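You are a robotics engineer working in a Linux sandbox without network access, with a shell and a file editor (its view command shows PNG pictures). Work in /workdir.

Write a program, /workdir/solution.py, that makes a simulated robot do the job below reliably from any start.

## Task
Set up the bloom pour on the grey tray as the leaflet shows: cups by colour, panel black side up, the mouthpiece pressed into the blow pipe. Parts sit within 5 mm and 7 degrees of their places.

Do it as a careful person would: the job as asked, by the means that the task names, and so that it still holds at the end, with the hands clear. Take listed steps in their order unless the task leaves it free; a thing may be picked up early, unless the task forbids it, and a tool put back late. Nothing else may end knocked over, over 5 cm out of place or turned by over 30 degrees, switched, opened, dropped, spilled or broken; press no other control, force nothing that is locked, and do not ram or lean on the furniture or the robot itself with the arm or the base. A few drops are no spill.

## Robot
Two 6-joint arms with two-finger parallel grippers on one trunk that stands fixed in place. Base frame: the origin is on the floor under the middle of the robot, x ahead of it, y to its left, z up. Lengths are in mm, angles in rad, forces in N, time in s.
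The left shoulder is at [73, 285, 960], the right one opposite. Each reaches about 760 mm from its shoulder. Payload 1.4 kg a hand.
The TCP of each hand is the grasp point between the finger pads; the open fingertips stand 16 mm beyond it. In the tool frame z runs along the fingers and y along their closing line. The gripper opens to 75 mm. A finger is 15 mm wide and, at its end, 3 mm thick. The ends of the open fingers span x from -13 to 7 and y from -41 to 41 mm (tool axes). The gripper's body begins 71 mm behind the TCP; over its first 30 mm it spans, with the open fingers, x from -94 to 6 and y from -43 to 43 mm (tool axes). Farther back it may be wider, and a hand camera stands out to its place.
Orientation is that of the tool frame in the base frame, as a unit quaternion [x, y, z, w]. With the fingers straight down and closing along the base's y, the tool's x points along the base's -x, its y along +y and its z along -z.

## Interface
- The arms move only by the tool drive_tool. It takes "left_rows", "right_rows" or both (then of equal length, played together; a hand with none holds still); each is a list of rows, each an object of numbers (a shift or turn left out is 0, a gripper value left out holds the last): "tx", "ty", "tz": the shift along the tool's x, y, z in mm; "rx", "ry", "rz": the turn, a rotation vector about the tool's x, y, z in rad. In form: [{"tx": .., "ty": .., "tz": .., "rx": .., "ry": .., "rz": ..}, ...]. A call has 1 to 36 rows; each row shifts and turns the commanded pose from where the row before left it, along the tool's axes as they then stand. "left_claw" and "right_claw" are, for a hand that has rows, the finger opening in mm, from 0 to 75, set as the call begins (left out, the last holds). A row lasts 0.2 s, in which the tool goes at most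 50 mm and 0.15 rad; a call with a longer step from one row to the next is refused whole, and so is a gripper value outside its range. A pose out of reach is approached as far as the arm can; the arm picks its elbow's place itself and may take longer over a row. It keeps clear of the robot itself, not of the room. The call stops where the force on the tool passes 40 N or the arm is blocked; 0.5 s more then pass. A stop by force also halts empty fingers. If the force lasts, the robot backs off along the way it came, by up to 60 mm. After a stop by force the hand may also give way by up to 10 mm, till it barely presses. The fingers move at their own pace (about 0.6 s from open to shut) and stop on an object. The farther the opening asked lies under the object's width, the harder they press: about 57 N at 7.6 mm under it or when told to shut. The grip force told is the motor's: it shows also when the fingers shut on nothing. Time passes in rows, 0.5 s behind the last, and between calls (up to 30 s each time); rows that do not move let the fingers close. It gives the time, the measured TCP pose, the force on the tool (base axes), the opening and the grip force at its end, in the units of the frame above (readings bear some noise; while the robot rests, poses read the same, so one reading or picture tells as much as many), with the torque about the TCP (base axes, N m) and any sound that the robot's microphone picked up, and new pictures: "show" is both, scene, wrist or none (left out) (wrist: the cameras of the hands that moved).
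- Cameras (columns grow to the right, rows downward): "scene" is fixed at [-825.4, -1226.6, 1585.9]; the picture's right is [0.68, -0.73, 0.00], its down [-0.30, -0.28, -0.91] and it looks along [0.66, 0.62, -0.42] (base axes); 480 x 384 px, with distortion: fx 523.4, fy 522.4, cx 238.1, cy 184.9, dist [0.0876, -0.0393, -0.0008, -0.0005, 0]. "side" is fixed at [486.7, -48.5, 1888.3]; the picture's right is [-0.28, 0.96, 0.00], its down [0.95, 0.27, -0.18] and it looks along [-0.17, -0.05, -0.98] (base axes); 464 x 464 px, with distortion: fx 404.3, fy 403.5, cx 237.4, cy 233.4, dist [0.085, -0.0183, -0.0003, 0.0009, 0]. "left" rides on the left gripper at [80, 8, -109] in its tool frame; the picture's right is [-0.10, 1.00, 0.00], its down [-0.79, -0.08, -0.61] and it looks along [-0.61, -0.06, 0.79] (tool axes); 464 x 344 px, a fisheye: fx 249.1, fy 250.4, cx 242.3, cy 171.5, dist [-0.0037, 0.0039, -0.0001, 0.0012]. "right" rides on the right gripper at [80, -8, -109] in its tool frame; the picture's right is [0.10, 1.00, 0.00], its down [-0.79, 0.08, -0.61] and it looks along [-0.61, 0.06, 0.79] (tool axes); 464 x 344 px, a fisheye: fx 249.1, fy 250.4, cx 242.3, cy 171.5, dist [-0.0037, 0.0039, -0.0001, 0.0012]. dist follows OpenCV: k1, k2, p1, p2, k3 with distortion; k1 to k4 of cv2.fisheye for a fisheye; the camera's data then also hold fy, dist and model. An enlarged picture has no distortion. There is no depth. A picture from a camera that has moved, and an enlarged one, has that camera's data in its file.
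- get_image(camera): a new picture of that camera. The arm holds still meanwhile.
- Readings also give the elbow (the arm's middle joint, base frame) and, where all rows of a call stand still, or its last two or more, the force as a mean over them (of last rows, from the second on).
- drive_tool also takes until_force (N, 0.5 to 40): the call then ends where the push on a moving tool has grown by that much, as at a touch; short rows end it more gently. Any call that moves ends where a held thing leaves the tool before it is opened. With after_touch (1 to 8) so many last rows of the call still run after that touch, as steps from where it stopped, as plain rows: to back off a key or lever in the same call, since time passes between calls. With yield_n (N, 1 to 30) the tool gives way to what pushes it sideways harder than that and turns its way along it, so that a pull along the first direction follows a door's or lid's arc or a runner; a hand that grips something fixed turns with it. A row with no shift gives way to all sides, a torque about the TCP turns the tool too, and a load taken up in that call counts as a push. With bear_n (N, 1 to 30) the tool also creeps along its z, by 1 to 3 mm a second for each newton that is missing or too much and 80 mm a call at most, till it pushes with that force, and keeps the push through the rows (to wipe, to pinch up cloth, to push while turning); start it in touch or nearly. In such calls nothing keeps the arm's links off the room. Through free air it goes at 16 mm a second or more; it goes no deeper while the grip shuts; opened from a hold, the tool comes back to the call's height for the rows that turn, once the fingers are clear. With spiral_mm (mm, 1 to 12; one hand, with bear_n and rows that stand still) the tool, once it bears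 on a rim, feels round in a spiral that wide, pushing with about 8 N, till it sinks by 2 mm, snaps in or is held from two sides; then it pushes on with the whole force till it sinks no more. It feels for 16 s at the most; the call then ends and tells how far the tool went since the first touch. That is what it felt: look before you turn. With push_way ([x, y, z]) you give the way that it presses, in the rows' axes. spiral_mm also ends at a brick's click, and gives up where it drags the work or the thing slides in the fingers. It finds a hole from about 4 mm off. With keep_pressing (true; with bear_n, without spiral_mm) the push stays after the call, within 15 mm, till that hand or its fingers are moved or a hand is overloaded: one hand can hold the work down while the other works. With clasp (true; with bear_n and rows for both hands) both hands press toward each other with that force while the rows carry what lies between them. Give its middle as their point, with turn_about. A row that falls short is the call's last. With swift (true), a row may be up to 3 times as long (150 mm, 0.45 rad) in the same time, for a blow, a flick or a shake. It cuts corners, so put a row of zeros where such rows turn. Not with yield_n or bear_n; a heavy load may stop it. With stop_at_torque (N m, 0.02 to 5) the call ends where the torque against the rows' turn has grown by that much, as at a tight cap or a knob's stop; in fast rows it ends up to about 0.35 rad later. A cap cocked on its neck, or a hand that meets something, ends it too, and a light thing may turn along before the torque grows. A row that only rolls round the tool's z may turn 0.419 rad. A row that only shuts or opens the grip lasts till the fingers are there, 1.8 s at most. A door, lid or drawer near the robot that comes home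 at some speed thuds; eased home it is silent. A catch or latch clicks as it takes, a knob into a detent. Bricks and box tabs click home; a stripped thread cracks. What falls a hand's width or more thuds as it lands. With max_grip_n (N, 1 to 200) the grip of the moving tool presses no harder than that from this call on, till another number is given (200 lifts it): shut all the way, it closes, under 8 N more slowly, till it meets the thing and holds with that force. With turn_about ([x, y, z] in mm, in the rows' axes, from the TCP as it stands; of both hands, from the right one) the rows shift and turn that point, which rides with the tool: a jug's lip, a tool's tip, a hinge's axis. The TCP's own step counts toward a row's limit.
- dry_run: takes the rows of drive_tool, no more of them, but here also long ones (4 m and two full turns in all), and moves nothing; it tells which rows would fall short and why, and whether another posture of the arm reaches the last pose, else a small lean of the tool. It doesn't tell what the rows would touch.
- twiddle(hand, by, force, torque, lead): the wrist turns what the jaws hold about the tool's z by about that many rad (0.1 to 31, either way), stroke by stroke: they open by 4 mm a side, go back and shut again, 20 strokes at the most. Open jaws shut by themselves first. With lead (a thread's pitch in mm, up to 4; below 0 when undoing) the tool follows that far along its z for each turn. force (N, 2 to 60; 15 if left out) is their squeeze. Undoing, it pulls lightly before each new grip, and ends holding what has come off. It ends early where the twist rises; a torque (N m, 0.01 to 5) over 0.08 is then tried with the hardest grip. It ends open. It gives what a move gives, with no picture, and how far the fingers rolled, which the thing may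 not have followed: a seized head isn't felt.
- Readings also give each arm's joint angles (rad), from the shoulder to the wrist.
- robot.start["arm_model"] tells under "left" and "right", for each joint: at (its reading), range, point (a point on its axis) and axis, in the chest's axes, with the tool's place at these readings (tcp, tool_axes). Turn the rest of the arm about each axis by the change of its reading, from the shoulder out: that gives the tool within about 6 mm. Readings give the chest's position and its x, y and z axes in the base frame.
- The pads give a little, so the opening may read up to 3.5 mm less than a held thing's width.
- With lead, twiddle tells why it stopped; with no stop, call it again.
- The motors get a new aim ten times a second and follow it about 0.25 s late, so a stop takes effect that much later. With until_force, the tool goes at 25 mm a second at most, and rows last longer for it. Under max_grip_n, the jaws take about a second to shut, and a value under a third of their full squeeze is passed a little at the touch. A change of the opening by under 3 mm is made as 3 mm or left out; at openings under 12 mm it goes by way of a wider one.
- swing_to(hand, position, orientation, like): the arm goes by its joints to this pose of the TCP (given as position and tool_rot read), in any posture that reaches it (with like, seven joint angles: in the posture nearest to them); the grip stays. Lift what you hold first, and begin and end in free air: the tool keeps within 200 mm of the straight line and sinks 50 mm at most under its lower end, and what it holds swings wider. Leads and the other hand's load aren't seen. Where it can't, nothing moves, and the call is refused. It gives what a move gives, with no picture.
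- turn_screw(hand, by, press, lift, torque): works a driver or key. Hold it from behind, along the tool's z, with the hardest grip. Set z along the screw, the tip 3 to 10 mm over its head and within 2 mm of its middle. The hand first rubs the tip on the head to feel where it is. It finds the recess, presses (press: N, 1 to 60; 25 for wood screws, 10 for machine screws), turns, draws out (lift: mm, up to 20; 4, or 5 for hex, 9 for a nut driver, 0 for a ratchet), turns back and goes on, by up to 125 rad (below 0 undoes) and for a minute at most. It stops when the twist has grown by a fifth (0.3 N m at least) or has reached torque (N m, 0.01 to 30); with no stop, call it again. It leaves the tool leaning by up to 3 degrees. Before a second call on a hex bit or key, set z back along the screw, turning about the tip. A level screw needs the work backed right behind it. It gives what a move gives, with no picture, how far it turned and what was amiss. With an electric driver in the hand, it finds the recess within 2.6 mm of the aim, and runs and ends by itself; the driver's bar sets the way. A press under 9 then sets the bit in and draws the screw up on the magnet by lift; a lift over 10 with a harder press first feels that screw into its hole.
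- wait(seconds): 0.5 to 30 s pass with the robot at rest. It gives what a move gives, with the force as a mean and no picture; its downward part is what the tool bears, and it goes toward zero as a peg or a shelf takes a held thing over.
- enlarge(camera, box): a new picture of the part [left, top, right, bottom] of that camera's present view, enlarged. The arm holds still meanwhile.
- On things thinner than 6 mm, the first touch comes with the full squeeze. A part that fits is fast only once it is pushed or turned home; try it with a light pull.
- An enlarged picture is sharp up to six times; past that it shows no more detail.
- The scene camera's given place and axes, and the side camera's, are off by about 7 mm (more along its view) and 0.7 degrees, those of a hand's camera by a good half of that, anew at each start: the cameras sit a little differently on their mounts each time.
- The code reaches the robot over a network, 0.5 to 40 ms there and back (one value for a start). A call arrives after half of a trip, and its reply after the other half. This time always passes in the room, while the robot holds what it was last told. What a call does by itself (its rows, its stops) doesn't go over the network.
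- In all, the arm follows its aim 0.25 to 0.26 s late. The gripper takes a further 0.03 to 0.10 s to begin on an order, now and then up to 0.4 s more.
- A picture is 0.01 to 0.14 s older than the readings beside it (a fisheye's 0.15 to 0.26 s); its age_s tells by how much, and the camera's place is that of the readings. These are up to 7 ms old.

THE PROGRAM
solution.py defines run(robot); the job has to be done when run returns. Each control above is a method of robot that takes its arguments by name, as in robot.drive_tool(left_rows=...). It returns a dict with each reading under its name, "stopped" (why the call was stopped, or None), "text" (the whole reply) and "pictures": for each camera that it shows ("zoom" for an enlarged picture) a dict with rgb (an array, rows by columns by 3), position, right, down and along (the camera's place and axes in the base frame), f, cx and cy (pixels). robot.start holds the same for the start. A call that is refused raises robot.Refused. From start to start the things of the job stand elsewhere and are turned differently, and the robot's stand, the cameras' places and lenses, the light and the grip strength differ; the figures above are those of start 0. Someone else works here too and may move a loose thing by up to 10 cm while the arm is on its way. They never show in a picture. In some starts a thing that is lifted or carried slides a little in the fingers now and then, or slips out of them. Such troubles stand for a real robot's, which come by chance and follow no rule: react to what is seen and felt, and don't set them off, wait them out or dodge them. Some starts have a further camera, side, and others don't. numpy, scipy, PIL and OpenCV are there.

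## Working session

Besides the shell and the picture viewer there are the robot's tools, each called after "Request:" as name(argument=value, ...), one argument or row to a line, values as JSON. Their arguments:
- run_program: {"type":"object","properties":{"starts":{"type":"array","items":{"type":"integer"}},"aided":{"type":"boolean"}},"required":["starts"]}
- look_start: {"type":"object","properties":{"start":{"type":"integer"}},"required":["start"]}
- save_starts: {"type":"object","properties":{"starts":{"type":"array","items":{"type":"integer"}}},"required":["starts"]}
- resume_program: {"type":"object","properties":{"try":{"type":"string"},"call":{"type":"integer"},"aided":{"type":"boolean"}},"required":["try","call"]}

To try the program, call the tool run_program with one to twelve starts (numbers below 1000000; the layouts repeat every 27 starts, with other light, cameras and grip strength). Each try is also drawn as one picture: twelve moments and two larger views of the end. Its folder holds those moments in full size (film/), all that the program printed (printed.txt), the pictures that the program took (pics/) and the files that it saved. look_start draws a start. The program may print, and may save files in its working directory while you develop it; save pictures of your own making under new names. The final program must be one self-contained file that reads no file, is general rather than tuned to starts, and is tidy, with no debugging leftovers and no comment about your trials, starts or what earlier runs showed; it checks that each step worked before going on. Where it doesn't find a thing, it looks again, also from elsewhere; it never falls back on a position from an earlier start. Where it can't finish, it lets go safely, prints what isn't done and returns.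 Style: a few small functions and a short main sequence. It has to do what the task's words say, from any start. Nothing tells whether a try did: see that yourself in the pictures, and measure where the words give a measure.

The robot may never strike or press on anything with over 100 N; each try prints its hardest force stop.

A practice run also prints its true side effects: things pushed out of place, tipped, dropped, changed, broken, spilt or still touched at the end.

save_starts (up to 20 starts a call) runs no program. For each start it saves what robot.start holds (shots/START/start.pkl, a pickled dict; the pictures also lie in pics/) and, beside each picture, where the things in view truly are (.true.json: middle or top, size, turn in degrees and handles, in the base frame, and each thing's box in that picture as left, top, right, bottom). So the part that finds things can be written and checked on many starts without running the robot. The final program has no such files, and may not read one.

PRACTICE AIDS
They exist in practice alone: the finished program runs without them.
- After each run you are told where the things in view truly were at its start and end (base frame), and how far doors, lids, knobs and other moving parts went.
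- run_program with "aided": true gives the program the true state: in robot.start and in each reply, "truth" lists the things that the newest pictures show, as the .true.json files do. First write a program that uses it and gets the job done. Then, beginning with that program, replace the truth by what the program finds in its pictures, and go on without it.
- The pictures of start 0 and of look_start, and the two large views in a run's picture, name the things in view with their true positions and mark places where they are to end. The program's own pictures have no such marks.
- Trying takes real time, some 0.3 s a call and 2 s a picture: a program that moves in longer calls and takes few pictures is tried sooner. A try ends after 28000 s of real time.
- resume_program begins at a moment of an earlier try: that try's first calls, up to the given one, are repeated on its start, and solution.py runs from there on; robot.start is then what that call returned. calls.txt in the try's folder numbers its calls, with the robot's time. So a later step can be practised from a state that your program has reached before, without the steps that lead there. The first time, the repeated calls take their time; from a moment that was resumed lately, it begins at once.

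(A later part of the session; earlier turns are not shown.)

```bash
cd /workdir; cat src/d_hand.py src/e_bench.py
```

```text
# ---------------------------------------------------------------- one arm with its gripper and camera

TRAY_GUESS = (390.0, 70.0, 729.0)
PLATFORM = Solid(box((-300, -430, 797), (162, 430, 859)))
BACKLASH = np.array([3.0, 1.0, 1.0, 1.5, 2.5, 2.7]) / 1000
TRIM_SHARES = np.array([1.5, 1.0, 1.0, 10.0, 10.0, 3.0]) / 1000
STIFFNESS, FIRMEST_PUSH = np.array([80, 80, 80, 10, 10, 10]) * 1000, 30
STRIDES = np.cumsum([3, 4, 6] + [8] * 30)
ROW_KEYS = ("tx", "ty", "tz", "rx", "ry", "rz")

# What the arm's model may be off by: joint zeros, the shoulder's place and tilt, the gripper's seat,
# the lengths of the long links, and a small part of the joint angles that changes with every move.
ZEROS, PLACE, TILT, FLANGE, STRETCH, PLAY = (slice(*span) for span in itertools.pairwise((0, 6, 9, 11, 17, 19, 25)))
MODEL_DOUBT = np.r_[0.08, 0.03, 0.03, 0.045, 0.035, 0.035, 120, 160, 20, 0.008, 0.008,
                    2, 2, 3, 0.006, 0.006, 0.006, 3, 3, np.full(6, 0.002)]


def usual_leads(angles):
    """How far (rad) an aim has to lie below or above each joint to move it against friction, which grows with its load."""
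    reach, level = np.hypot(*forward(angles)[:2, 3]) / 100, abs(np.sin(angles[1:4].sum()))
    return np.array([[-7, -5.7 * reach, -19, -11 - 8 * level, -13, -10], [7, 4.0 * reach, 13, 10 + 8 * level, 12, 10]]) / 1000


class Hand:
    """Moves the tool to true poses in the tray's frame, and learns the arm's errors from pictures."""

    def __init__(self, robot, side):
        self.robot, self.side = robot, side
        self.sign = 1 if side == "left" else -1
        self.shoulder = np.add(robot.start["chest position"], (60, 300 * self.sign, 0))
        self.errors, self.covariance = np.zeros(len(MODEL_DOUBT)), np.diag(MODEL_DOUBT ** 2)
        self.reply = robot.start
        self.aim = self.angles = self.motor_angles()
        self.leads = usual_leads(self.angles)
        picture = robot.start["pictures"][side]
        camera = shift(picture["position"] - self.shoulder)
        camera[:3, :3] = Rotation.from_matrix(np.c_[picture["right"], picture["down"], picture["along"]]).as_matrix()
        self.mount = inverse(forward(self.angles)) @ camera
        self.lens = View(picture, camera, gripper_shape(75).at(inverse(self.mount)))
        self.held, self.hold = None, None

    def motor_angles(self):
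        angles = np.delete(self.reply[f"{self.side}_joint angles"], 2) - (0, 0, 0, 0, np.pi / 2, 0)
        return angles * (-self.sign, 1, 1, 1, -self.sign, -self.sign)

    @property
    def gap(self):
        return self.reply[f"{self.side}_finger_gap"]

    @property
    def squeeze(self):
        return self.reply[f"{self.side}_grasp_force"]

    def grips(self, width):
        return abs(self.gap + 2 - width) < 6 and self.squeeze > 0.4

    def root(self, errors):
        tilt = errors[..., TILT]
        return shift(self.shoulder - TRAY_GUESS + errors[..., PLACE]) @ turn(0, tilt[..., 0]) @ turn(1, tilt[..., 1])

    def pose_for(self, errors):
        flange = forward(self.angles + errors[..., ZEROS] + errors[..., PLAY], errors[..., STRETCH])
        return self.root(errors) @ flange @ moved_by(errors[..., FLANGE])

    @property
    def pose(self):
        return self.pose_for(self.errors)

    @property
    def camera(self):
        return self.pose @ self.mount

    def angles_for(self, poses):
        errors = self.errors
        flange = inverse(self.root(errors)) @ poses @ inverse(moved_by(errors[FLANGE]))
        return backward(flange, errors[STRETCH]) - errors[ZEROS] - errors[PLAY]

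    def own(self, position, yaw, pitch):
        """A tool pose given from the shoulder, with y and yaw (degrees) counted away from the other arm."""
        mirrored = np.multiply(position, (1, self.sign, 1))
        return self.root(self.errors) @ shift(mirrored) @ pointing(*np.radians([yaw * self.sign, pitch]))

    @property
    def rest(self):
        return self.own((220, 0, 60), 0, 25)

    def balls(self, angles, gap):
        """Centres and radii of balls that fill the lower arm and the gripper."""
        return arm_balls(self.root(self.errors), angles + self.errors[ZEROS], gap)

    def guard_room(self, angles, gap):
        """The room (mm) before the robot's own guard would keep the arm off its platform or its shoulder."""
        centres, radii = arm_balls(np.eye(4), angles, gap)
        margins = np.where((radii > 11) & (radii < 14), 15, 9)
        margins[-len(CAMERA_BALLS):] = 2
        platform = PLATFORM.distance(centres + self.shoulder) - margins
        shoulder = np.linalg.norm(centres - np.clip(centres, -100 * Z, 20 * Z), axis=2) - np.interp(centres[..., 2], (-65, -25), (45, 68))
        return (np.minimum(platform, shoulder) - radii).min(1)

    # -- moving

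    def play(self, aims, **options):
        """Sends joint aims as rows, split where a row would be too long; returns why the robot stopped early, if it did."""
        for _ in range(3):
            steps = step_between(forward(np.array([self.aim, *aims[:-1]])), forward(np.array(aims)))
            counts = np.ceil(np.linalg.norm(steps.reshape(-1, 2, 3), axis=2) / (48, 0.14)).max(1).clip(1).astype(int)
            aims = np.vstack([np.linspace(a, b, n + 1)[1:] for a, b, n in zip([self.aim, *aims], aims, counts)])
        for first in range(0, len(aims), 36):
            part = np.vstack([self.aim, aims[first:first + 36]])
            rows = [dict(zip(ROW_KEYS, step.tolist())) for step in step_between(forward(part[:-1]), forward(part[1:]))]
            self.reply = self.robot.drive_tool(**{f"{self.side}_rows": rows}, **options)
            self.follow_readings(part)
            if stopped := self.reply["stopped"] or ("out of reach" in self.reply["text"] and "out of reach"):
                self.aim = self.motor_angles()
                self.slacken()
                return stopped
        return None

    def slacken(self):
        """Makes the present pose the commanded one, whatever the robot has made of the command."""
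        position, orientation, like = (self.reply[f"{self.side}_{name}"] for name in ("position", "tool_rot", "joint angles"))
        with contextlib.suppress(self.robot.Refused):
            angles = self.motor_angles()
            self.reply = self.robot.swing_to(hand=self.side, position=position, orientation=orientation, like=like)
            self.follow_readings(angles[None])

    def follow_readings(self, aims):
        """Takes in the new joint readings; a link trails its motor by the backlash."""
        motors, before = self.motor_angles(), self.angles
        trailing = before
        for aim in aims:
            trailing = np.clip(trailing, aim - self.leads[1], aim - self.leads[0])
        way = np.sign(aims[-1] - trailing) * (np.abs(aims - aims[-1]).max(0) > 3 * self.leads[1])
        self.angles = np.clip(np.where(way, motors - way * BACKLASH, before), motors - BACKLASH, motors + BACKLASH)
        self.aim = aims[-1]
        kept = np.exp(-np.abs(self.angles - before).sum() / 0.3)
        scale = np.ones(len(self.errors))
        scale[PLAY] = kept
        self.errors, self.covariance = self.errors * scale, self.covariance * np.outer(scale, scale)
        self.covariance += np.diag((1 - scale ** 2) * MODEL_DOUBT ** 2)

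    def move(self, *waypoints, pace=30.0, rests=3):
        """Goes along straight lines, `pace` mm a row, each joint's aim leading it by what its friction takes."""
        poses = []
        for a, b in itertools.pairwise([self.pose, *waypoints]):
            count = int(way_length(a, b) / pace) + 1
            poses.extend(between(a, b, np.arange(1, count + 1) / count))
        path = self.angles_for(np.array(poses))
        if joint_room(path).min() < min(-0.02, joint_room(self.angles) - 0.02):
            raise NoWay(f"the {self.side} arm cannot reach")
        lead, aims = self.aim - self.angles, []
        for before, angles in itertools.pairwise([self.angles, *path]):
            self.leads = usual_leads(angles)
            lead = np.clip(lead + 8 * (angles - before), *self.leads)
            aims.append(np.clip(angles + lead, JOINT_LOW, JOINT_HIGH))
        stopped = self.play(aims + aims[-1:] * rests)
        self.leads *= 0.75
        self.learn_leads(path[-1], np.abs(self.aim - self.angles) > self.leads[1])
        return stopped

    def learn_leads(self, wanted, pushed):
        """What a pushed joint falls short or overshoots corrects its lead, up to twice the usual one."""
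        side = (self.aim > self.angles).astype(int), np.arange(6)
        self.leads[side] = np.where(pushed, self.aim - wanted + 0.6 * (wanted - self.angles), self.leads[side])
        most = 2 * usual_leads(self.angles)
        self.leads = np.clip(self.leads, most * [[1], [0]], most * [[0], [1]])

    def nudge(self, angles, rows=1):
        """One short step of the joints that are off, spread over so many rows."""
        off = angles - self.angles
        pushed = np.abs(off) > 0.0012
        aim = np.where(pushed, angles + np.where(off > 0, self.leads[1], self.leads[0]), self.aim).clip(JOINT_LOW, JOINT_HIGH)
        before, stopped = self.angles, self.play([*np.linspace(self.aim, aim, rows + 1)[1:], aim])
        stuck = pushed & (np.abs(self.angles - before) < 0.0005)
        self.leads += 0.002 * stuck * [-1 * (off < 0), off > 0]
        self.learn_leads(angles, pushed & (np.abs(off) > 0.004) | pushed & ~stuck)
        return stopped

    def trimmed(self, miss, point):
        """Joint angles that shift a point of the tool's frame a little, mostly by the wrist, whose steps are finest."""
        nudged = carry(forward(self.angles + self.errors[ZEROS] + 1e-5 * np.eye(7, 6)), [point])[:, 0]
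        slopes = (nudged[:6] - nudged[6]).T / 1e-5
        gain = slopes.T * TRIM_SHARES[:, None] ** 2
        return self.angles + gain @ np.linalg.solve(slopes @ gain + np.diag([0.05, 0.05, 2]), miss)

    def close_in(self, goal, tolerance, point):
        angles = self.angles_for(goal)
        for _ in range(7):
            if self.nudge(angles):
                return False
            miss = (carry(goal, [point]) - carry(self.pose, [point]))[0]
            if np.linalg.norm(miss[:2]) < tolerance and abs(miss[2]) < tolerance + 1:
                return True
            fine = np.linalg.norm(miss[:2]) < 3 and abs(miss[2]) < tolerance + 1
            angles = self.trimmed(miss, point) if fine else self.angles_for(goal)
        return np.linalg.norm(miss) < tolerance + 2

    def creep(self, goal, tolerance=3.0, point=np.zeros(3), on_the_way=3.0):
        """Goes straight in short steps, each held to the line by the readings; tells whether it got there.

        The tolerances (mm) are for a point of the tool's frame. What blocks the way feels only a few newtons.
        """
        start, length = self.pose, way_length(self.pose, goal)
        for gone in STRIDES[STRIDES < length - 1.5]:
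            if not self.close_in(between(start, goal, gone / length), on_the_way, point):
                return False
        return self.close_in(goal, tolerance, point)

    def press_home(self):
        """Pushes down harder and harder; tells whether something snapped home or has had the firmest push.

        Each joint is given just its share of the force, since any push to the side would slide the tray.
        """
        start, trim, force, snapped_at = self.pose, 0, 0, np.inf
        while force < min(FIRMEST_PUSH, snapped_at + 4) and np.linalg.norm((self.pose - start)[:2, 3]) < 6:
            force += 2
            wanted = self.angles_for(raised(start, (self.pose - start)[2, 3]))
            trim += 0.6 * (wanted - self.angles)
            levers = (forward(wanted + 1e-5 * np.eye(6)) - forward(wanted))[:, 2, 3] / 1e-5
            aim = wanted + trim - force * levers / STIFFNESS
            stopped = self.play([(self.aim + aim) / 2, aim, aim])
            if "snap" in self.reply["text"]:
                snapped_at = force
            if stopped:
                break
        self.play([*np.linspace(self.aim, self.angles_for(raised(self.pose, 0.25 * force)), 6)[1:]])
        return snapped_at < np.inf or force == FIRMEST_PUSH

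    def grip(self, opening, force=200):
        """Sets the fingers, with the arm's joints slack."""
        self.leads = 0.75 * usual_leads(self.angles)
        self.slacken()
        self.play([self.aim] * 3, max_grip_n=force, **{f"{self.side}_claw": float(opening)})

    # -- seeing

    def picture(self, around=None):
        """The camera's view; with points given, an enlargement of the part that shows them."""
        gripper = gripper_shape(self.gap).at(inverse(self.mount))
        if around is None:
            return View(self.robot.get_image(camera=self.side)["pictures"][self.side], self.camera, gripper)
        self.lens.pose = self.camera
        pixels = self.lens.pixels(np.asarray(around))
        half = np.clip(np.ptp(pixels, axis=0).max() / 2 + 8, 39, 170)
        middle = np.clip((pixels.min(0) + pixels.max(0)) / 2, half, self.lens.size - half - 1)
        box = [int(round(edge)) for edge in (*(middle - half), *(middle + half))]
        return View(self.robot.enlarge(camera=self.side, box=box)["pictures"]["zoom"], self.camera, gripper)

    def find_fingers(self):
        """Measures where the camera sits on the gripper."""
        for around in (None, box((-15, -30, -10), (7, 30, 16))):
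            view = self.picture(None if around is None else carry(self.pose, around))
            view.pose, view.screens = np.eye(4), ()
            fingers = Shape().add(gripper_shape(self.gap), inverse(self.mount))
            fit = Fit([view], fingers, np.eye(4), doubt(3, 0.3), (), (4, 4, 3, 2, 1.5, 1, 0.7, 0.5) if around is None else FINE[2:])
            self.mount = self.mount @ inverse(fit.pose)

    def sensitivity(self):
        """How the tray would seem to move for each error of the model."""
        nudged = self.pose_for(self.errors + 1e-5 * np.eye(len(self.errors)))
        return step_between(np.eye(4), self.pose @ inverse(nudged)).T / 1e-5

    def learn(self, weight, pull, noise):
        """A Kalman update from what a fit tells about the tray's seeming pose."""
        slopes = self.sensitivity()
        gain = self.covariance @ slopes.T @ np.linalg.inv(np.eye(6) + weight @ (slopes @ self.covariance @ slopes.T + noise))
        self.errors = self.errors + gain @ pull
        self.covariance = self.covariance - gain @ weight @ slopes @ self.covariance
        self.covariance = (self.covariance + self.covariance.T) / 2

    def calibrate(self, views, landmarks, others, noise):
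        """Corrects the model by landmarks in views just taken; `noise` is the doubt about their places."""
        slopes = self.sensitivity()
        for view in views:
            view.pose = self.camera
        fit = best_fit(views, landmarks, np.eye(4), slopes @ self.covariance @ slopes.T + noise, others)
        if fit.good:
            self.learn(fit.weight, fit.pull, noise + np.outer(fit.step, fit.step) * 0.01)
        return fit


FIT_NOISE = doubt(0.15, 0.04)

# ---------------------------------------------------------------- the parts and the ways to grasp them

ALL_ROUND = np.radians(np.arange(0, 360, 15))


def grasps_from_above(heights, least, most, yaws=ALL_ROUND):
    """Grasps as (tool in the thing's frame, cost); the fingers close on a level line."""
    return [(shift(height * Z) @ pointing(yaw, np.radians(pitch)), abs(pitch) / 10 + rank / 2)
            for rank, height in enumerate(heights) for pitch in range(least, most + 1, 10) for yaw in yaws]


def grasps_at_rim():
    """The panel by its faces, near either end, with the rim well short of the palm."""
    grasps, rim = [], spokes(120) * (75, 110, 1)
    for end, angle, skew, roll in itertools.product((90, 270), range(-30, 51, 10), range(-40, 31, 10), (-90, 90)):
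        point = (62, 96, 0) * turn(2, np.radians(end + angle))[:3, 0]
        inward = np.arctan2(-point[1], -point[0]) + np.radians(skew)
        tool = shift(point + 3 * Z) @ pointing(inward, np.pi / 2) @ turn(2, np.radians(roll))
        x, _, z = carry(inverse(tool), rim).T
        if z[(x < 7) & (x > finger_back(z))].min() > -28 and z[(x < 8) & (x > -94)].min() > -42:
            grasps.append((tool, (abs(angle) + abs(skew)) / 20))
    return grasps


def straight_postures(tools, place):
    """Postures as (tools where the fingers shut or open, tools where they come and go, cost)."""
    return [(tools, tools, 0)]


def wedged_postures(tools, place):
    """The fingers come in at the narrow top of a tapering thing."""
    return [(tools, raised(tools, 15), 0)]


def tipped_postures(tools, place):
    """The hand comes in steeply, and its lower finger tips the panel over the far edge of what it lies on."""
    ahead = turn(2, np.arctan2(tools[:, 1, 2], tools[:, 0, 2]))
    hinge, rim = ahead @ shift((42 if place is None else 80) * X), shift(tools[:, :3, 3]) @ ahead @ shift(-20 * X)
    return [(hinge @ turn(1, np.radians(tip)) @ inverse(hinge) @ tools,
             rim @ shift(-10 * Z) @ turn(1, np.radians(tip + steeper)) @ shift(37.5 * Z) @ inverse(rim) @ tools, tip / 4)
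            for tip, steeper in ((8, 4), (12, 10), (15, 4), (15, 11), (18, 4), (18, 10), (21, 4), (21, 11))]


def slanted_postures(tools, place):
    """A slot leaves a stick a little play, which can be spent on reach."""
    slants = [] if place is None else itertools.product((-0.04, 0.04), (-0.06, 0.06))
    poses = [shift(25 * Z) @ turn(0, tilt) @ turn(2, twist) @ shift(-25 * Z) @ tools for tilt, twist in slants]
    return [(tools, tools, 0)] + [(pose, pose, 3) for pose in poses]


@dataclass(eq=False)
class Kind:
    """`lift` frees it from its holder, `back` frees the fingers from it, `spins` counts its equal turns."""
    name: str
    count: int
    shape: Shape
    grasps: list
    width: float
    opening: float
    release: float
    force: float
    lift: float
    back: float
    spins: int
    holder: Shape = None
    postures: object = straight_postures

    def __post_init__(self):
        self.tools, self.costs = (np.array(column) for column in zip(*self.grasps))
        self.corners = np.vstack([solid.corners for solid in self.shape.solids])
        self.skin = np.vstack([self.shape.outline(eye)[::6, POINT] for eye in 900 * (np.eye(3) + 0.1)])
        self.wobble = 2.5 if self.holder and self.postures is not tipped_postures else 0.3


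def round_holder(radius, top):
    return Shape().body(lathe((radius, 0), (radius, top)), ANY)


CUP = Kind("cup", 5, cup_shape(), grasps_from_above([44, 52], -20, 50), 50, 68, 62, 20, 35, 45, 2)
BOTTLE = Kind("bottle", 1, bottle_shape(), grasps_from_above([42], -20, 50), 28, 56, 46, 15, 35, 60, 8)
POT = Kind("pot", 3, pot_shape(), grasps_from_above([53], -10, 40), 65.5, 75, 75, 1.9, 35, 35, 8, None, wedged_postures)
PANEL = Kind("panel", 1, panel_shape(), grasps_at_rim(), 6, 75, 75, 200, 35, 45, 2,
             Shape().body(box((-50, -45, -55), (50, 45, 0))), tipped_postures)
STICK = Kind("stick", 5, stick_shape(), grasps_from_above([100, 88, 110, 119], 0, 70, (0, np.pi)), 2, 22, 16, 200, 45, 70, 2,
             stick_holder_shape(), slanted_postures)
PIPE = Kind("pipe", 1, pipe_shape(), grasps_from_above([137], 0, 60), 23, 44, 38, 15, 52, 45, 8, round_holder(15, 36))
MOUTHPIECE = Kind("mouthpiece", 1, mouthpiece_shape(), grasps_from_above([62], 0, 60), 11.6, 32, 26, 200, 47, 55, 8,
                  round_holder(13.7, 31))
KINDS = (POT, CUP, BOTTLE, PANEL, PIPE, STICK, MOUTHPIECE)


class Thing:
    def __init__(self, kind, pose):
        self.kind, self.shape, self.paint, self.place = kind, kind.shape, None, None
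        self.steady, self.shunned = True, np.zeros((2, len(kind.tools)))
        self.put(pose)

    def put(self, pose):
        self.pose, self.solids = pose, self.shape.at(pose)

    def __str__(self):
        return f"{self.paint} {self.kind.name}" if self.paint else self.kind.name


@dataclass(eq=False)
class Place:
    """Where a thing is to rest, on the tray or in a `base`; it goes `depth` deep into what holds it."""
    offset: np.ndarray
    depth: float = 0.0
    tolerance: float = 1.5
    base: Thing = None
    paint: str = None
    snaps: bool = False

    @property
    def pose(self):
        return self.offset if self.base is None else self.base.pose @ self.offset


# ---------------------------------------------------------------- the bench, and free ways over it

BOARD = np.array([175.0, 415.0, 0.0])
AMPLE, TIGHT = 16.0, 3.0


def ground_height(points):
    return np.where((np.abs(points[:, :2]) < (150, 165)).all(1), FLOOR, 0)


def surroundings():
    """The board, the side wall, the post, the leaflet with the shelf behind it, and the cloths."""
    boxes = [((-200, -900, -60), (600, 900, 0)), ((-600, 440, -60), (600, 600, 900)), ((50, -500, 0), (100, -451, 900)),
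             ((210, 215, 0), (500, 440, 95)), ((265, -500, 0), (500, -200, 95))]
    leaflet = [(x, y, z) for x, z in ((212, 0), (212, 10), (420, 370), (600, 370), (600, 0)) for y in (-215, 215)]
    return [Solid(box(*corners)) for corners in boxes] + [Solid(np.array(leaflet, float))]


class Bench:
    """What is known of the things and obstacles, and the two hands that work among them."""

    def __init__(self, hands):
        self.hands, self.things = hands, []
        self.marks, raised_parts = tray_shape()
        self.fixtures, self.room = list(raised_parts.solids), surroundings()
        self.holders, self.stick_holders = [], []
        self.unexplored = [Solid(box(-BOARD, BOARD + 140 * Z))]
        self.random = np.random.default_rng(0)

    def add(self, thing):
        self.things.append(thing)
        if thing.kind.holder:
            self.holders += thing.kind.holder.at(thing.pose)
        if thing.kind is STICK:
            self.stick_holders.append(thing.pose)

    def follow_loads(self):
        for hand in self.hands:
            if hand.held:
                hand.held.put(hand.pose @ hand.hold)

    def all(self, kind):
        return [thing for thing in self.things if thing.kind is kind]

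    def other(self, hand):
        return next(each for each in self.hands if each is not hand)

    def solids(self, *without):
        things = [thing for thing in self.things if thing not in without]
        return [solid for thing in things for solid in thing.solids] + self.holders

    def robot_parts(self, hand):
        """The other arm and the platform that carries both."""
        other = self.other(hand)
        centres, radii = other.balls(other.angles, other.gap)
        other_arm = Solid((centres[:, None] + (radii[:, None, None] + 15) * np.vstack([np.eye(3), -np.eye(3)])).reshape(-1, 3))
        return [other_arm, PLATFORM.at(hand.root(hand.errors) @ shift(-hand.shoulder))]

    def obstacles(self, hand, *without):
        return self.solids(*without) + self.fixtures + self.room + self.unexplored + self.robot_parts(hand)

    def slack(self, hand, poses, gap, obstacles, load=None):
        """The room (mm) that each tool pose leaves to obstacles and to the limits of the joints."""
        angles = hand.angles_for(poses)
        slack = np.minimum(AMPLE, 70 * joint_room(angles))
        reachable = slack > -TIGHT
        if not reachable.any():
            return slack
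        centres, radii = hand.balls(angles[reachable], gap)
        radii = radii + np.clip(radii - 8, 0, 3)
        if load is not None:
            centres, radii = np.hstack([centres, carry(poses[reachable], load)]), np.r_[radii, np.zeros(len(load))]
        free = np.full(centres.shape[:2], AMPLE)
        low, high = centres - (radii + AMPLE)[:, None], centres + (radii + AMPLE)[:, None]
        lowest, highest = low.min(1), high.max(1)
        for solid in obstacles:
            rows = np.flatnonzero(((lowest < solid.high) & (highest > solid.low)).all(1))
            if len(rows):
                row, ball = np.nonzero(((low[rows] < solid.high) & (high[rows] > solid.low)).all(2))
                near = rows[row], ball
                free[near] = np.minimum(free[near], solid.distance(centres[near]) - radii[ball])
        slack[reachable] = np.minimum.reduce([slack[reachable], hand.guard_room(angles[reachable], gap), free.min(1)])
        return slack

    def stations(self, hand, ends):
        """Poses that a way between two ends may pass through, none tilted otherwise than the ends."""
        poses = [raised(end, height) for end in ends for height in (30, 70, 120)]
        root, swings = hand.root(hand.errors), hand.angles_for(ends)[:, 0]
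        for k in range(80):
            end, swing = ends[k % 2], self.random.uniform(swings.min() - 0.2, swings.max() + 0.2)
            far = turn(2, swing - swings[k % 2] + self.random.normal(0, 0.7)) @ end
            far[:3, 3] = (root @ turn(2, swing) @ shift((self.random.uniform(220, 560), 0, self.random.uniform(-110, 60))))[:3, 3]
            near = turn(2, self.random.normal(0, 0.25)) @ end
            near[:3, 3] = 0.9 * end[:3, 3] + 0.1 * root[:3, 3] + self.random.normal((0, 0, 20), 30)
            poses += [far, near]
        return np.array(poses)

    def route(self, hand, start, goal, gap, thing=None, hold=None):
        """The shortest way found through stations, with a thing in the hand or none; legs are checked as needed."""
        load = None if thing is None else carry(hold, thing.kind.skin)
        obstacles, ends = self.obstacles(hand, thing), np.array([start, goal])
        at_ends = self.slack(hand, ends, gap, obstacles, load)

        def free(poses):
            away = np.linalg.norm(poses[:, None, :3, 3] - ends[:, :3, 3], axis=2)
            wanted = np.minimum((at_ends + 0.1 * away).min(1), AMPLE - 2) - 1
            return self.slack(hand, poses, gap, obstacles, load) >= wanted

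        def passable(a, b):
            poses = between(nodes[a], nodes[b], np.linspace(0, 1, int(lengths[a, b] / 14) + 2))
            return np.abs(np.diff(hand.angles_for(poses), axis=0)).max() < 0.4 and free(poses).all()

        stations = self.stations(hand, ends)
        nodes = np.vstack([ends, stations[free(stations)][:50]])
        steps = step_between(nodes[:, None], nodes[None])
        lengths = np.linalg.norm(steps[..., :3], axis=2) + 150 * np.linalg.norm(steps[..., 3:], axis=2) + 20
        checked = set()
        while (before := dijkstra(lengths, indices=0, return_predecessors=True)[1])[1] >= 0:
            way = [1]
            while way[0]:
                way.insert(0, before[way[0]])
            blocked = next((leg for leg in itertools.pairwise(way) if leg not in checked and not (checked.add(leg) or passable(*leg))), None)
            if blocked is None:
                return nodes[way[1:]]
            lengths[blocked] = lengths[blocked[::-1]] = np.inf
        raise NoWay(f"the {hand.side} arm finds no free way")

    def travel(self, hand, goal, **options):
        stopped = hand.move(*self.route(hand, hand.pose, goal, hand.gap, hand.held, hand.hold), **options)
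        if stopped:
            raise (NoWay if stopped == "out of reach" else Trouble)(f"the {hand.side} arm was stopped: {stopped}")

    def park(self, hand):
        if np.linalg.norm(hand.pose[:3, 3] - hand.rest[:3, 3]) > 25:
            self.travel(hand, hand.rest, rests=0)
```

```bash
cd /workdir; cat src/f_find.py src/g_plan.py
```

```text
# ---------------------------------------------------------------- looking, and finding the tray and the parts

def find_tray(bench, hand):
    """Finds the tray under the hand, and so gives the arm's model its first correction."""
    for position, yaw in (((220, -200, 40), -20), ((280, -260, 50), -40), ((200, -120, 50), 0)):
        hand.move(hand.own(position, yaw, 0))
        hand.find_fingers()
        view, offsets, guesses = hand.picture(), grid_offsets(140, 180, 5), []
        for turned in turn(2, np.radians(np.arange(-12, 13, 3))):
            scores = match_scores(view, placed(bench.marks.outline(view.pose[:3, 3])[::4], turned), 3, offsets)
            guesses.append((scores.max(), shift(offsets[scores.argmax()]) @ turned))
        pose = max(guesses, key=lambda guess: guess[0])[1]
        for _ in range(2):
            fit = Fit([view], bench.marks, pose, doubt(20, 5), (), WIDE)
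            pose = fit.pose
        if fit.seen > 150 and fit.share > 0.55:
            weight, camera = np.linalg.inv(doubt(3, 1)), inverse(pose) @ view.pose
            for k in range(4):
                hand.learn(weight, weight @ step_between(np.eye(4), hand.camera @ inverse(camera)), doubt(8 / 2 ** k, 3 / 2 ** k))
            hand.calibrate([view], bench.marks, (), FIT_NOISE)
            return
    raise Trouble("the tray was not found")


def look(bench, hand, points=np.zeros((0, 3))):
    """A picture, and an enlargement of the points if it shows them; both correct the arm's model."""
    views = [hand.picture()]
    if len(shown := points[views[0].holds(views[0].pixels(points), -10)]) > 1:
        views.append(hand.picture(shown))
    for view in views:
        view.screens += [solid.at(inverse(view.pose)) for solid in bench.robot_parts(hand)]
    bench.follow_loads()
    hand.calibrate(views, bench.marks, bench.solids(), FIT_NOISE)
    bench.follow_loads()
    standing = [thing for thing in bench.things if thing.kind in (CUP, POT, BOTTLE) and thing.steady]
    hand.calibrate(views[:1], together(standing), bench.solids(*standing) + bench.fixtures, doubt(0.8, 0.15))
    for view in views:
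        view.pose = hand.camera
    bench.follow_loads()
    return views


def together(things):
    shape = Shape()
    for thing in things:
        shape.add(thing.shape, thing.pose)
    return shape


SIGHT = np.array([-0.34, 0.0, 0.94])


def go_to_see(bench, hand, points, distance, earlier=(), *without):
    """Takes the hand to where it sees the points and the tray well, away from the places of earlier views."""
    middle = np.mean(points, 0)
    turns = np.array([pointing(yaw, pitch) for yaw in ALL_ROUND for pitch in np.radians((-30, -15, 0, 15, 30, 45))])
    poses = np.vstack([shift(middle) @ turns @ shift(-share * distance * SIGHT - hand.mount[:3, 3]) for share in (0.85, 1, 1.2)])
    poses = poses[bench.slack(hand, poses, hand.gap, bench.obstacles(hand)) > 10]
    marks, solids, costs = bench.marks.outline(900 * Z)[::12, POINT], bench.solids(*without) + bench.robot_parts(hand), []
    for pose in poses:
        hand.lens.pose = pose @ hand.mount
        eye = hand.lens.pose[:3, 3]
        shown, tray = (np.mean(hand.lens.shows(each, 10) & ~hidden(each, eye, solids, 0)) for each in (points, marks))
        sameness = sum(np.exp(-np.linalg.norm(eye - view.pose[:3, 3]) / 90) for view in earlier)
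        effort = np.linalg.norm(step_between(hand.pose, pose) * np.repeat((1, 150), 3)) / 1500
        slant = 1 - unit(eye - middle)[2]
        costs.append(2 * sameness + effort + 2 * slant + np.linalg.norm(eye - middle) / distance - 2 * min(0.4, tray) - 3 * shown)
    for pose in poses[np.argsort(costs)[:5]]:
        try:
            bench.travel(hand, pose)
        except NoWay:
            continue
        return
    raise NoWay(f"the {hand.side} arm finds no place to look from")


def look_over(bench, hand, spot, half, earlier, *without):
    """A picture of a square of the board."""
    go_to_see(bench, hand, patch(spot, half), 220 + half, earlier, *without)
    return look(bench, hand)[0]


def patch(middle, half):
    return grid_offsets(half, half, half / 2) + (*middle[:2], 20)


def explore(bench, hand):
    """Calibrates the arm over the tray, and returns views of its side of the board."""
    find_tray(bench, hand)
    views = []
    for x, y in ((0, 0), (0, 60), (-60, 290), (60, 290), (-60, 310), (80, 310)):
        views.append(look_over(bench, hand, (x, y * hand.sign), 105, views))
    bench.park(hand)
    return views


TILE = 45


def within_sight(views, point):
    return [view for view in views if np.linalg.norm(view.pose[:3, 3] - point) < 520]


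def likely_poses(views, shape, tiles, yaws, others):
    """For each tile and yaw the pose where the shape matches the views best; the best come first."""
    offsets, guesses = grid_offsets(TILE // 2 - 1, TILE // 2 - 1, 3), []
    for tile, yaw in itertools.product(tiles, yaws):
        pose, scores = shift(tile) @ turn(2, yaw), np.zeros(len(offsets))
        for view in within_sight(views, tile):
            edges = visible_edges(view, shape, pose, others)
            sparse = edges[::len(edges) // 60 + 1]
            if len(edges):
                scores += match_scores(view, placed(sparse, pose), 2, offsets) * len(edges) / len(sparse)
        guesses.append((-scores.max(), shift(offsets[scores.argmax()]) @ pose))
    return [pose for _, pose in sorted(guesses, key=lambda guess: guess[0])]


def search(bench, views, kind, shape, tiles, count, *without):
    """The poses of up to `count` upright things of a shape, apart from the things already known."""
    others, tried, found = bench.solids(*without), [np.full(3, np.inf)], []
    taken = [thing.pose[:3, 3] for thing in bench.things if thing not in without]
    yaws = np.arange(0, np.pi, np.pi / 5) if kind in (PANEL, STICK) else [0]
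    for pose in likely_poses(views, shape, tiles, yaws, others):
        if len(tried) <= 2 * count + 6 and np.linalg.norm(np.array(tried) - pose[:3, 3], axis=1).min() > 9:
            tried.append(pose[:3, 3])
            near = within_sight(views, pose[:3, 3])
            fit = Fit(near, shape, pose, doubt((5, 5, 0.5), (0.3, 0.3, 15)), others)
            fit = Fit(near, shape, fit.pose, doubt((5, 5, 0.5), (0.3, 0.3, 15)), others)
            match = pose_scores(near, shape, fit.pose, np.zeros((1, 6)), others, 0.5)[0]
            if fit.seen > 60 and fit.share > 0.55 and match > 0.28 * fit.expected:
                found.append((match * fit.share, upright(fit.pose)))
    poses = []
    for _, pose in sorted(found, key=lambda each: -each[0]):
        if len(poses) < count and all(np.linalg.norm(pose[:3, 3] - spot) > 22 for spot in taken):
            poses.append(pose)
            taken.append(pose[:3, 3])
    return poses


LID_COLOURS = {"yellow": (0.9, 0.9, 0.2), "pink": (0.85, 0.2, 0.45), "purple": (0.4, 0.25, 0.75),
               "white": (1, 1, 1), "black": (0.2, 0.2, 0.2)}


def lid_colour(bench, views, cup):
    """The colour of the lid's middle against its white rim, from the views that glint least."""
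    ratios = []
    for view in within_sight(views, cup.pose[:3, 3]):
        circles = [carry(cup.pose, radius * spokes(24) + 50 * Z) for radius in (15.5, 22)]
        shown = view.shows(circles[1]) & ~hidden(circles[1], view.pose[:3, 3], bench.solids(cup), 1)
        if shown.mean() > 0.6:
            middle, rim = (np.median(view.colours(view.pixels(circle[shown])), 0) for circle in circles)
            ratios.append(middle / rim)
    return np.percentile(ratios, 25, axis=0) if ratios else np.full(3, 0.6)


def with_slot_found(views, pose, others):
    """The pose of a cup, turned to where the views from above show its slot."""
    steps = np.outer(np.radians(sorted(range(-90, 90, 3), key=abs)), np.r_[0, 0, 0, Z])
    steep = [view for view in views if unit(view.pose[:3, 3] - carry(pose, [50 * Z])[0])[2] > 0.3]
    return pose @ moved_by(steps[pose_scores(steep, slot_shape(), pose, steps, others, 0.8).argmax()])


def name_cups(bench, views):
    cups = bench.all(CUP)
    colours = np.array([lid_colour(bench, views, cup) for cup in cups])
    for k, paint in zip(*linear_sum_assignment(((colours[:, None] - list(LID_COLOURS.values())) ** 2).sum(2))):
        cup = cups[k]
        cup.paint = list(LID_COLOURS)[paint]
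        cup.shape = cup_shape(cup.paint, slot=True)
        cup.put(with_slot_found(within_sight(views, cup.pose[:3, 3]), cup.pose, bench.solids(cup)))


def reconcile(bench, views):
    """Lets the views and the things found in them correct each other."""
    landmarks = together(bench.things).add(bench.marks)
    for view in views:
        if (fit := Fit([view], landmarks, np.eye(4), doubt(2, 0.4), bench.holders)).good:
            view.pose = inverse(fit.pose) @ view.pose
    for thing in bench.things:
        near = within_sight(views, thing.pose[:3, 3])
        if thing.kind is STICK:
            follow_holder(bench, near, thing)
        elif (fit := Fit(near, thing.shape, thing.pose, doubt((2, 2, 0.2), (0.2, 0.2, 4)), bench.solids(thing))).good:
            thing.put(upright(fit.pose))


def find_things(bench, views, tiles):
    """Adds the things that are still missing, as far as the views show them; tells whether all are there."""
    for kind in KINDS * 2:
        if (missing := kind.count - len(bench.all(kind))):
            shape = Shape().add(kind.shape).add(kind.holder or Shape())
            height = -min((solid.low[2] for solid in shape.solids))
            for pose in search(bench, views, kind, kind.shape if height else shape, tiles + height * Z, missing):
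                bench.add(Thing(kind, pose))
            reconcile(bench, views)
    return all(len(bench.all(kind)) == kind.count for kind in KINDS)


def survey(bench):
    """Finds the tray and every part, with more views of the board for as long as a part is missing."""
    views = [view for hand in bench.hands for view in explore(bench, hand)]
    tiles = grid_offsets(4 * TILE, 10 * TILE, TILE)
    beside_tray = tiles[np.abs(tiles[:, 1]) > 150]
    for y in (380, 230, 300, 80, None):
        if find_things(bench, views, beside_tray if y == 380 else tiles):
            name_cups(bench, views)
            bench.unexplored = []
            return
        for hand in bench.hands if y else ():
            for x in (-100, 100):
                views.append(look_over(bench, hand, (x, y * hand.sign), 70, views))
            bench.park(hand)
    raise Trouble("not found: " + ", ".join(kind.name for kind in KINDS if len(bench.all(kind)) < kind.count))


# ---------------------------------------------------------------- keeping track of the parts

def outline_points(thing):
    return carry(thing.pose, thing.kind.skin)


def follow_holder(bench, views, stick):
    """A stick's own outline tells little of its turn, but the holder that it stands in does."""
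    foot = carry(stick.pose, [15 * Z])
    others = [solid for solid in bench.solids() if solid.distance(foot)[0] > 0 or solid in stick.solids]
    fit = best_fit(views, STICK.holder, upright(stick.pose), doubt((2.5, 2.5, 1), (0.3, 0.3, 6)), others)
    if fit.good:
        stick.put(upright(fit.pose))


def refit(bench, views, thing):
    """Measures a resting thing anew, near where it was; returns the fit."""
    others, wobble = bench.solids(thing) + bench.fixtures, thing.kind.wobble
    if thing.kind is STICK and not (thing.place and thing.place.base):
        follow_holder(bench, views, thing)
    spread = doubt((2.5, 2.5, 1), (wobble, wobble, 0.7 if thing.kind is STICK else 5))
    fit = best_fit(views, thing.shape, thing.pose, spread, others)
    if fit.good and thing.kind is CUP:
        turned = with_slot_found(views, fit.pose, others)
        fit = Fit(views, thing.shape, turned, doubt(1, (0.2, 0.2, 4)), others)
    if fit.good:
        thing.put(fit.pose)
        thing.steady = True
    return fit


def measure_hold(bench, views, hand):
    """Measures how the thing sits in the fingers; it can slide along the pads and swing about their line."""
    thing = hand.held
    squeeze = np.diag([1, 0.95 if thing.kind is POT else 1, 1, 1])
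    shape = Shape().add(thing.shape, squeeze @ hand.hold)
    spread = doubt(3, 1.2) if thing.kind is PANEL else doubt((1.5, 0.6, 1.5), (0.8, 2.5, 1))
    fit = best_fit(views, shape, hand.pose, spread, bench.solids(thing) + bench.fixtures)
    if fit.seen > 20 and fit.share > 0.35:
        hand.hold = inverse(hand.pose) @ fit.pose @ hand.hold
        thing.put(hand.pose @ hand.hold)
    return fit


def relocate(bench, thing):
    """Looks for a thing that is not where it was: around that place first, then all over the board."""
    last, views, thing.steady = thing.pose[:3, 3] * (1, 1, 0), [], False
    height = 55 if thing.kind is PANEL else 0
    bench.unexplored = [Solid(box(last - (130, 130, 0), last + (130, 130, height + np.ptp(thing.kind.corners[:, 2]))))]
    tiles = grid_offsets(4 * TILE, 10 * TILE, TILE)
    tiles[:, 2] = height or ground_height(tiles)
    hands = sorted(bench.hands, key=lambda hand: -hand.sign * last[1])
    looks = [(hands[0], last)] * 3 + [(hand, (x, y * hand.sign)) for hand in hands for y in (300, 60) for x in (-70, 70)]
    for count, (hand, spot) in enumerate(looks):
        bench.park(bench.other(hand))
        views.append(look_over(bench, hand, spot, 100, views, thing))
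        near = tiles[np.linalg.norm(tiles - last, axis=1) < (170 if count < 3 else 1000)]
        shape = cup_shape(thing.paint) if thing.kind is CUP else thing.shape
        for pose in search(bench, views, thing.kind, shape, near, 1, thing) if count else ():
            thing.put(pose)
            thing.place, bench.unexplored = None, []
            refit(bench, views, thing)
            return
    raise Lost(f"the {thing} was not found again")
# ---------------------------------------------------------------- choosing hands and grasps

HOVER = 16.0
EASY, SECOND_LEG = 22.0, 6.0


@dataclass
class Stances:
    """For each grasp of a kind, relative to the resting thing: where the fingers shut or open, and where they pass."""
    costs: np.ndarray
    tools: np.ndarray
    entries: np.ndarray


def stances(bench, hand, thing, rest, place, spins, gap, height):
    """The best posture at a thing resting there, for each grasp; the cost is infinite where room lacks."""
    kind = thing.kind
    variants = [(spin @ tools, spin @ entries, cost) for spin in turn(2, np.arange(spins) * 2 * np.pi / spins)
                for tools, entries, cost in kind.postures(kind.tools, place)]
    tools, entries, extra = (np.array(column) for column in zip(*variants))
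    obstacles, slack = bench.obstacles(hand, thing), np.full(tools.shape[:2], AMPLE)
    passing = [rest @ entries @ shift(-share * kind.back * Z) for share in (1, 0.5, 0)]
    for poses in [rest @ tools, raised(rest @ tools, height), raised(rest @ tools, height / 2), *passing]:
        left = slack >= TIGHT
        slack[left] = np.minimum(slack[left], bench.slack(hand, poses[left], gap, obstacles))
    costs = np.where(slack >= TIGHT, 60 / (np.abs(slack) + 2), np.inf) + extra[:, None]
    costs += 0.5 * np.abs(hand.angles_for(rest @ tools)[..., 5])
    best = costs.argmin(0), np.arange(len(kind.tools))
    return Stances(costs[best], tools[best], entries[best])


def taking(bench, thing, place=None):
    """Both hands' stances for taking the thing from where it is, or from a place."""
    rest, kind = thing.pose if place is None else place.pose, thing.kind
    return {hand: stances(bench, hand, thing, rest, place or thing.place, 1, kind.opening, kind.lift) for hand in bench.hands}


def leaving(bench, thing, place):
    kind = thing.kind
    return {hand: stances(bench, hand, thing, place.pose, place, kind.spins, kind.release, place.depth + HOVER)
            for hand in bench.hands}


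class Leg:
    """One hand takes a thing from a resting pose and brings it to a place, by the best grasp not ruled out."""

    def __init__(self, thing, rest, place, starts, ends):
        self.thing, self.rest, self.place, self.starts, self.ends = thing, rest, place, starts, ends
        self.costs = np.array([starts[hand].costs + ends[hand].costs + thing.kind.costs for hand in starts]) + thing.shunned
        self.select()

    def select(self):
        side, grasp = self.choice = np.unravel_index(self.costs.argmin(), self.costs.shape)
        self.cost, self.hand, self.grasp = self.costs.min(), list(self.starts)[side], self.thing.kind.tools[grasp]
        start, end = self.starts[self.hand], self.ends[self.hand]
        self.take, self.come, self.leave, self.go = (poses[grasp] for poses in (start.tools, start.entries, end.tools, end.entries))

    def undone(self):
        """The leg that puts the thing back where it was taken."""
        leg = copy.copy(self)
        leg.place, leg.leave, leg.go = Place(self.rest, self.thing.kind.lift - HOVER, 1.0), self.take, self.come
        return leg

    def has_route(self, bench):
        kind = self.thing.kind
        lifted, above = raised(self.rest @ self.take, kind.lift), raised(self.place.pose @ self.leave, self.place.depth + HOVER)
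        try:
            bench.route(self.hand, lifted, above, kind.width, self.thing, inverse(self.grasp))
            return True
        except NoWay:
            self.costs[self.choice] = np.inf
            self.select()
            return False


def total(legs):
    return sum(leg.cost + SECOND_LEG for leg in legs) - SECOND_LEG


def stops(bench, thing, place):
    """Places where the thing may be put down on its way, to be taken anew."""
    if thing.kind is STICK:
        taken = [stick.pose[:3, 3] for stick in bench.all(STICK)]
        return [Place(pose, 30, 0.4) for pose in bench.stick_holders if np.linalg.norm(taken - pose[:3, 3], axis=1).min() > 15]
    if thing.kind is PANEL:
        return [Place(place.pose @ shift((x, 0, 0)) @ turn(2, yaw)) for x in (0, 30) for yaw in (-0.3, 0.0, 0.4)]
    spots = grid_offsets(140, 375, 25)
    spots[:, 2] = ground_height(spots)
    room = np.min([solid.distance(spots + 6 * Z) for solid in bench.solids(thing) + bench.fixtures], 0)
    spots = bench.random.permutation(spots[room > np.abs(thing.kind.corners[:, :2]).max() + 8])
    return [] if thing.kind.holder else [Place(shift(spot) @ turn(2, bench.random.uniform(0, np.pi))) for spot in spots[:24]]


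def choose(bench, pairs):
    """The easiest way, as one or two legs, to bring one of the things to its place."""
    starts = {thing: taking(bench, thing) for thing in dict(pairs)}
    ends = {pair: leaving(bench, *pair) for pair in pairs}
    ways = [[Leg(thing, thing.pose, place, starts[thing], ends[thing, place])] for thing, place in pairs]
    detours = ([Leg(thing, thing.pose, stop, starts[thing], leaving(bench, thing, stop)),
                Leg(thing, stop.pose, place, taking(bench, thing, stop), ends[thing, place])]
               for thing, place in pairs for stop in stops(bench, thing, place))
    for _ in range(30):
        if min(map(total, ways)) > EASY:
            ways.extend(detours)
        way = min(ways, key=total)
        if np.isinf(total(way)):
            break
        if all(leg.has_route(bench) for leg in way):
            return way
    raise Trouble(f"no way to bring the {pairs[0][0]} to its place")
```

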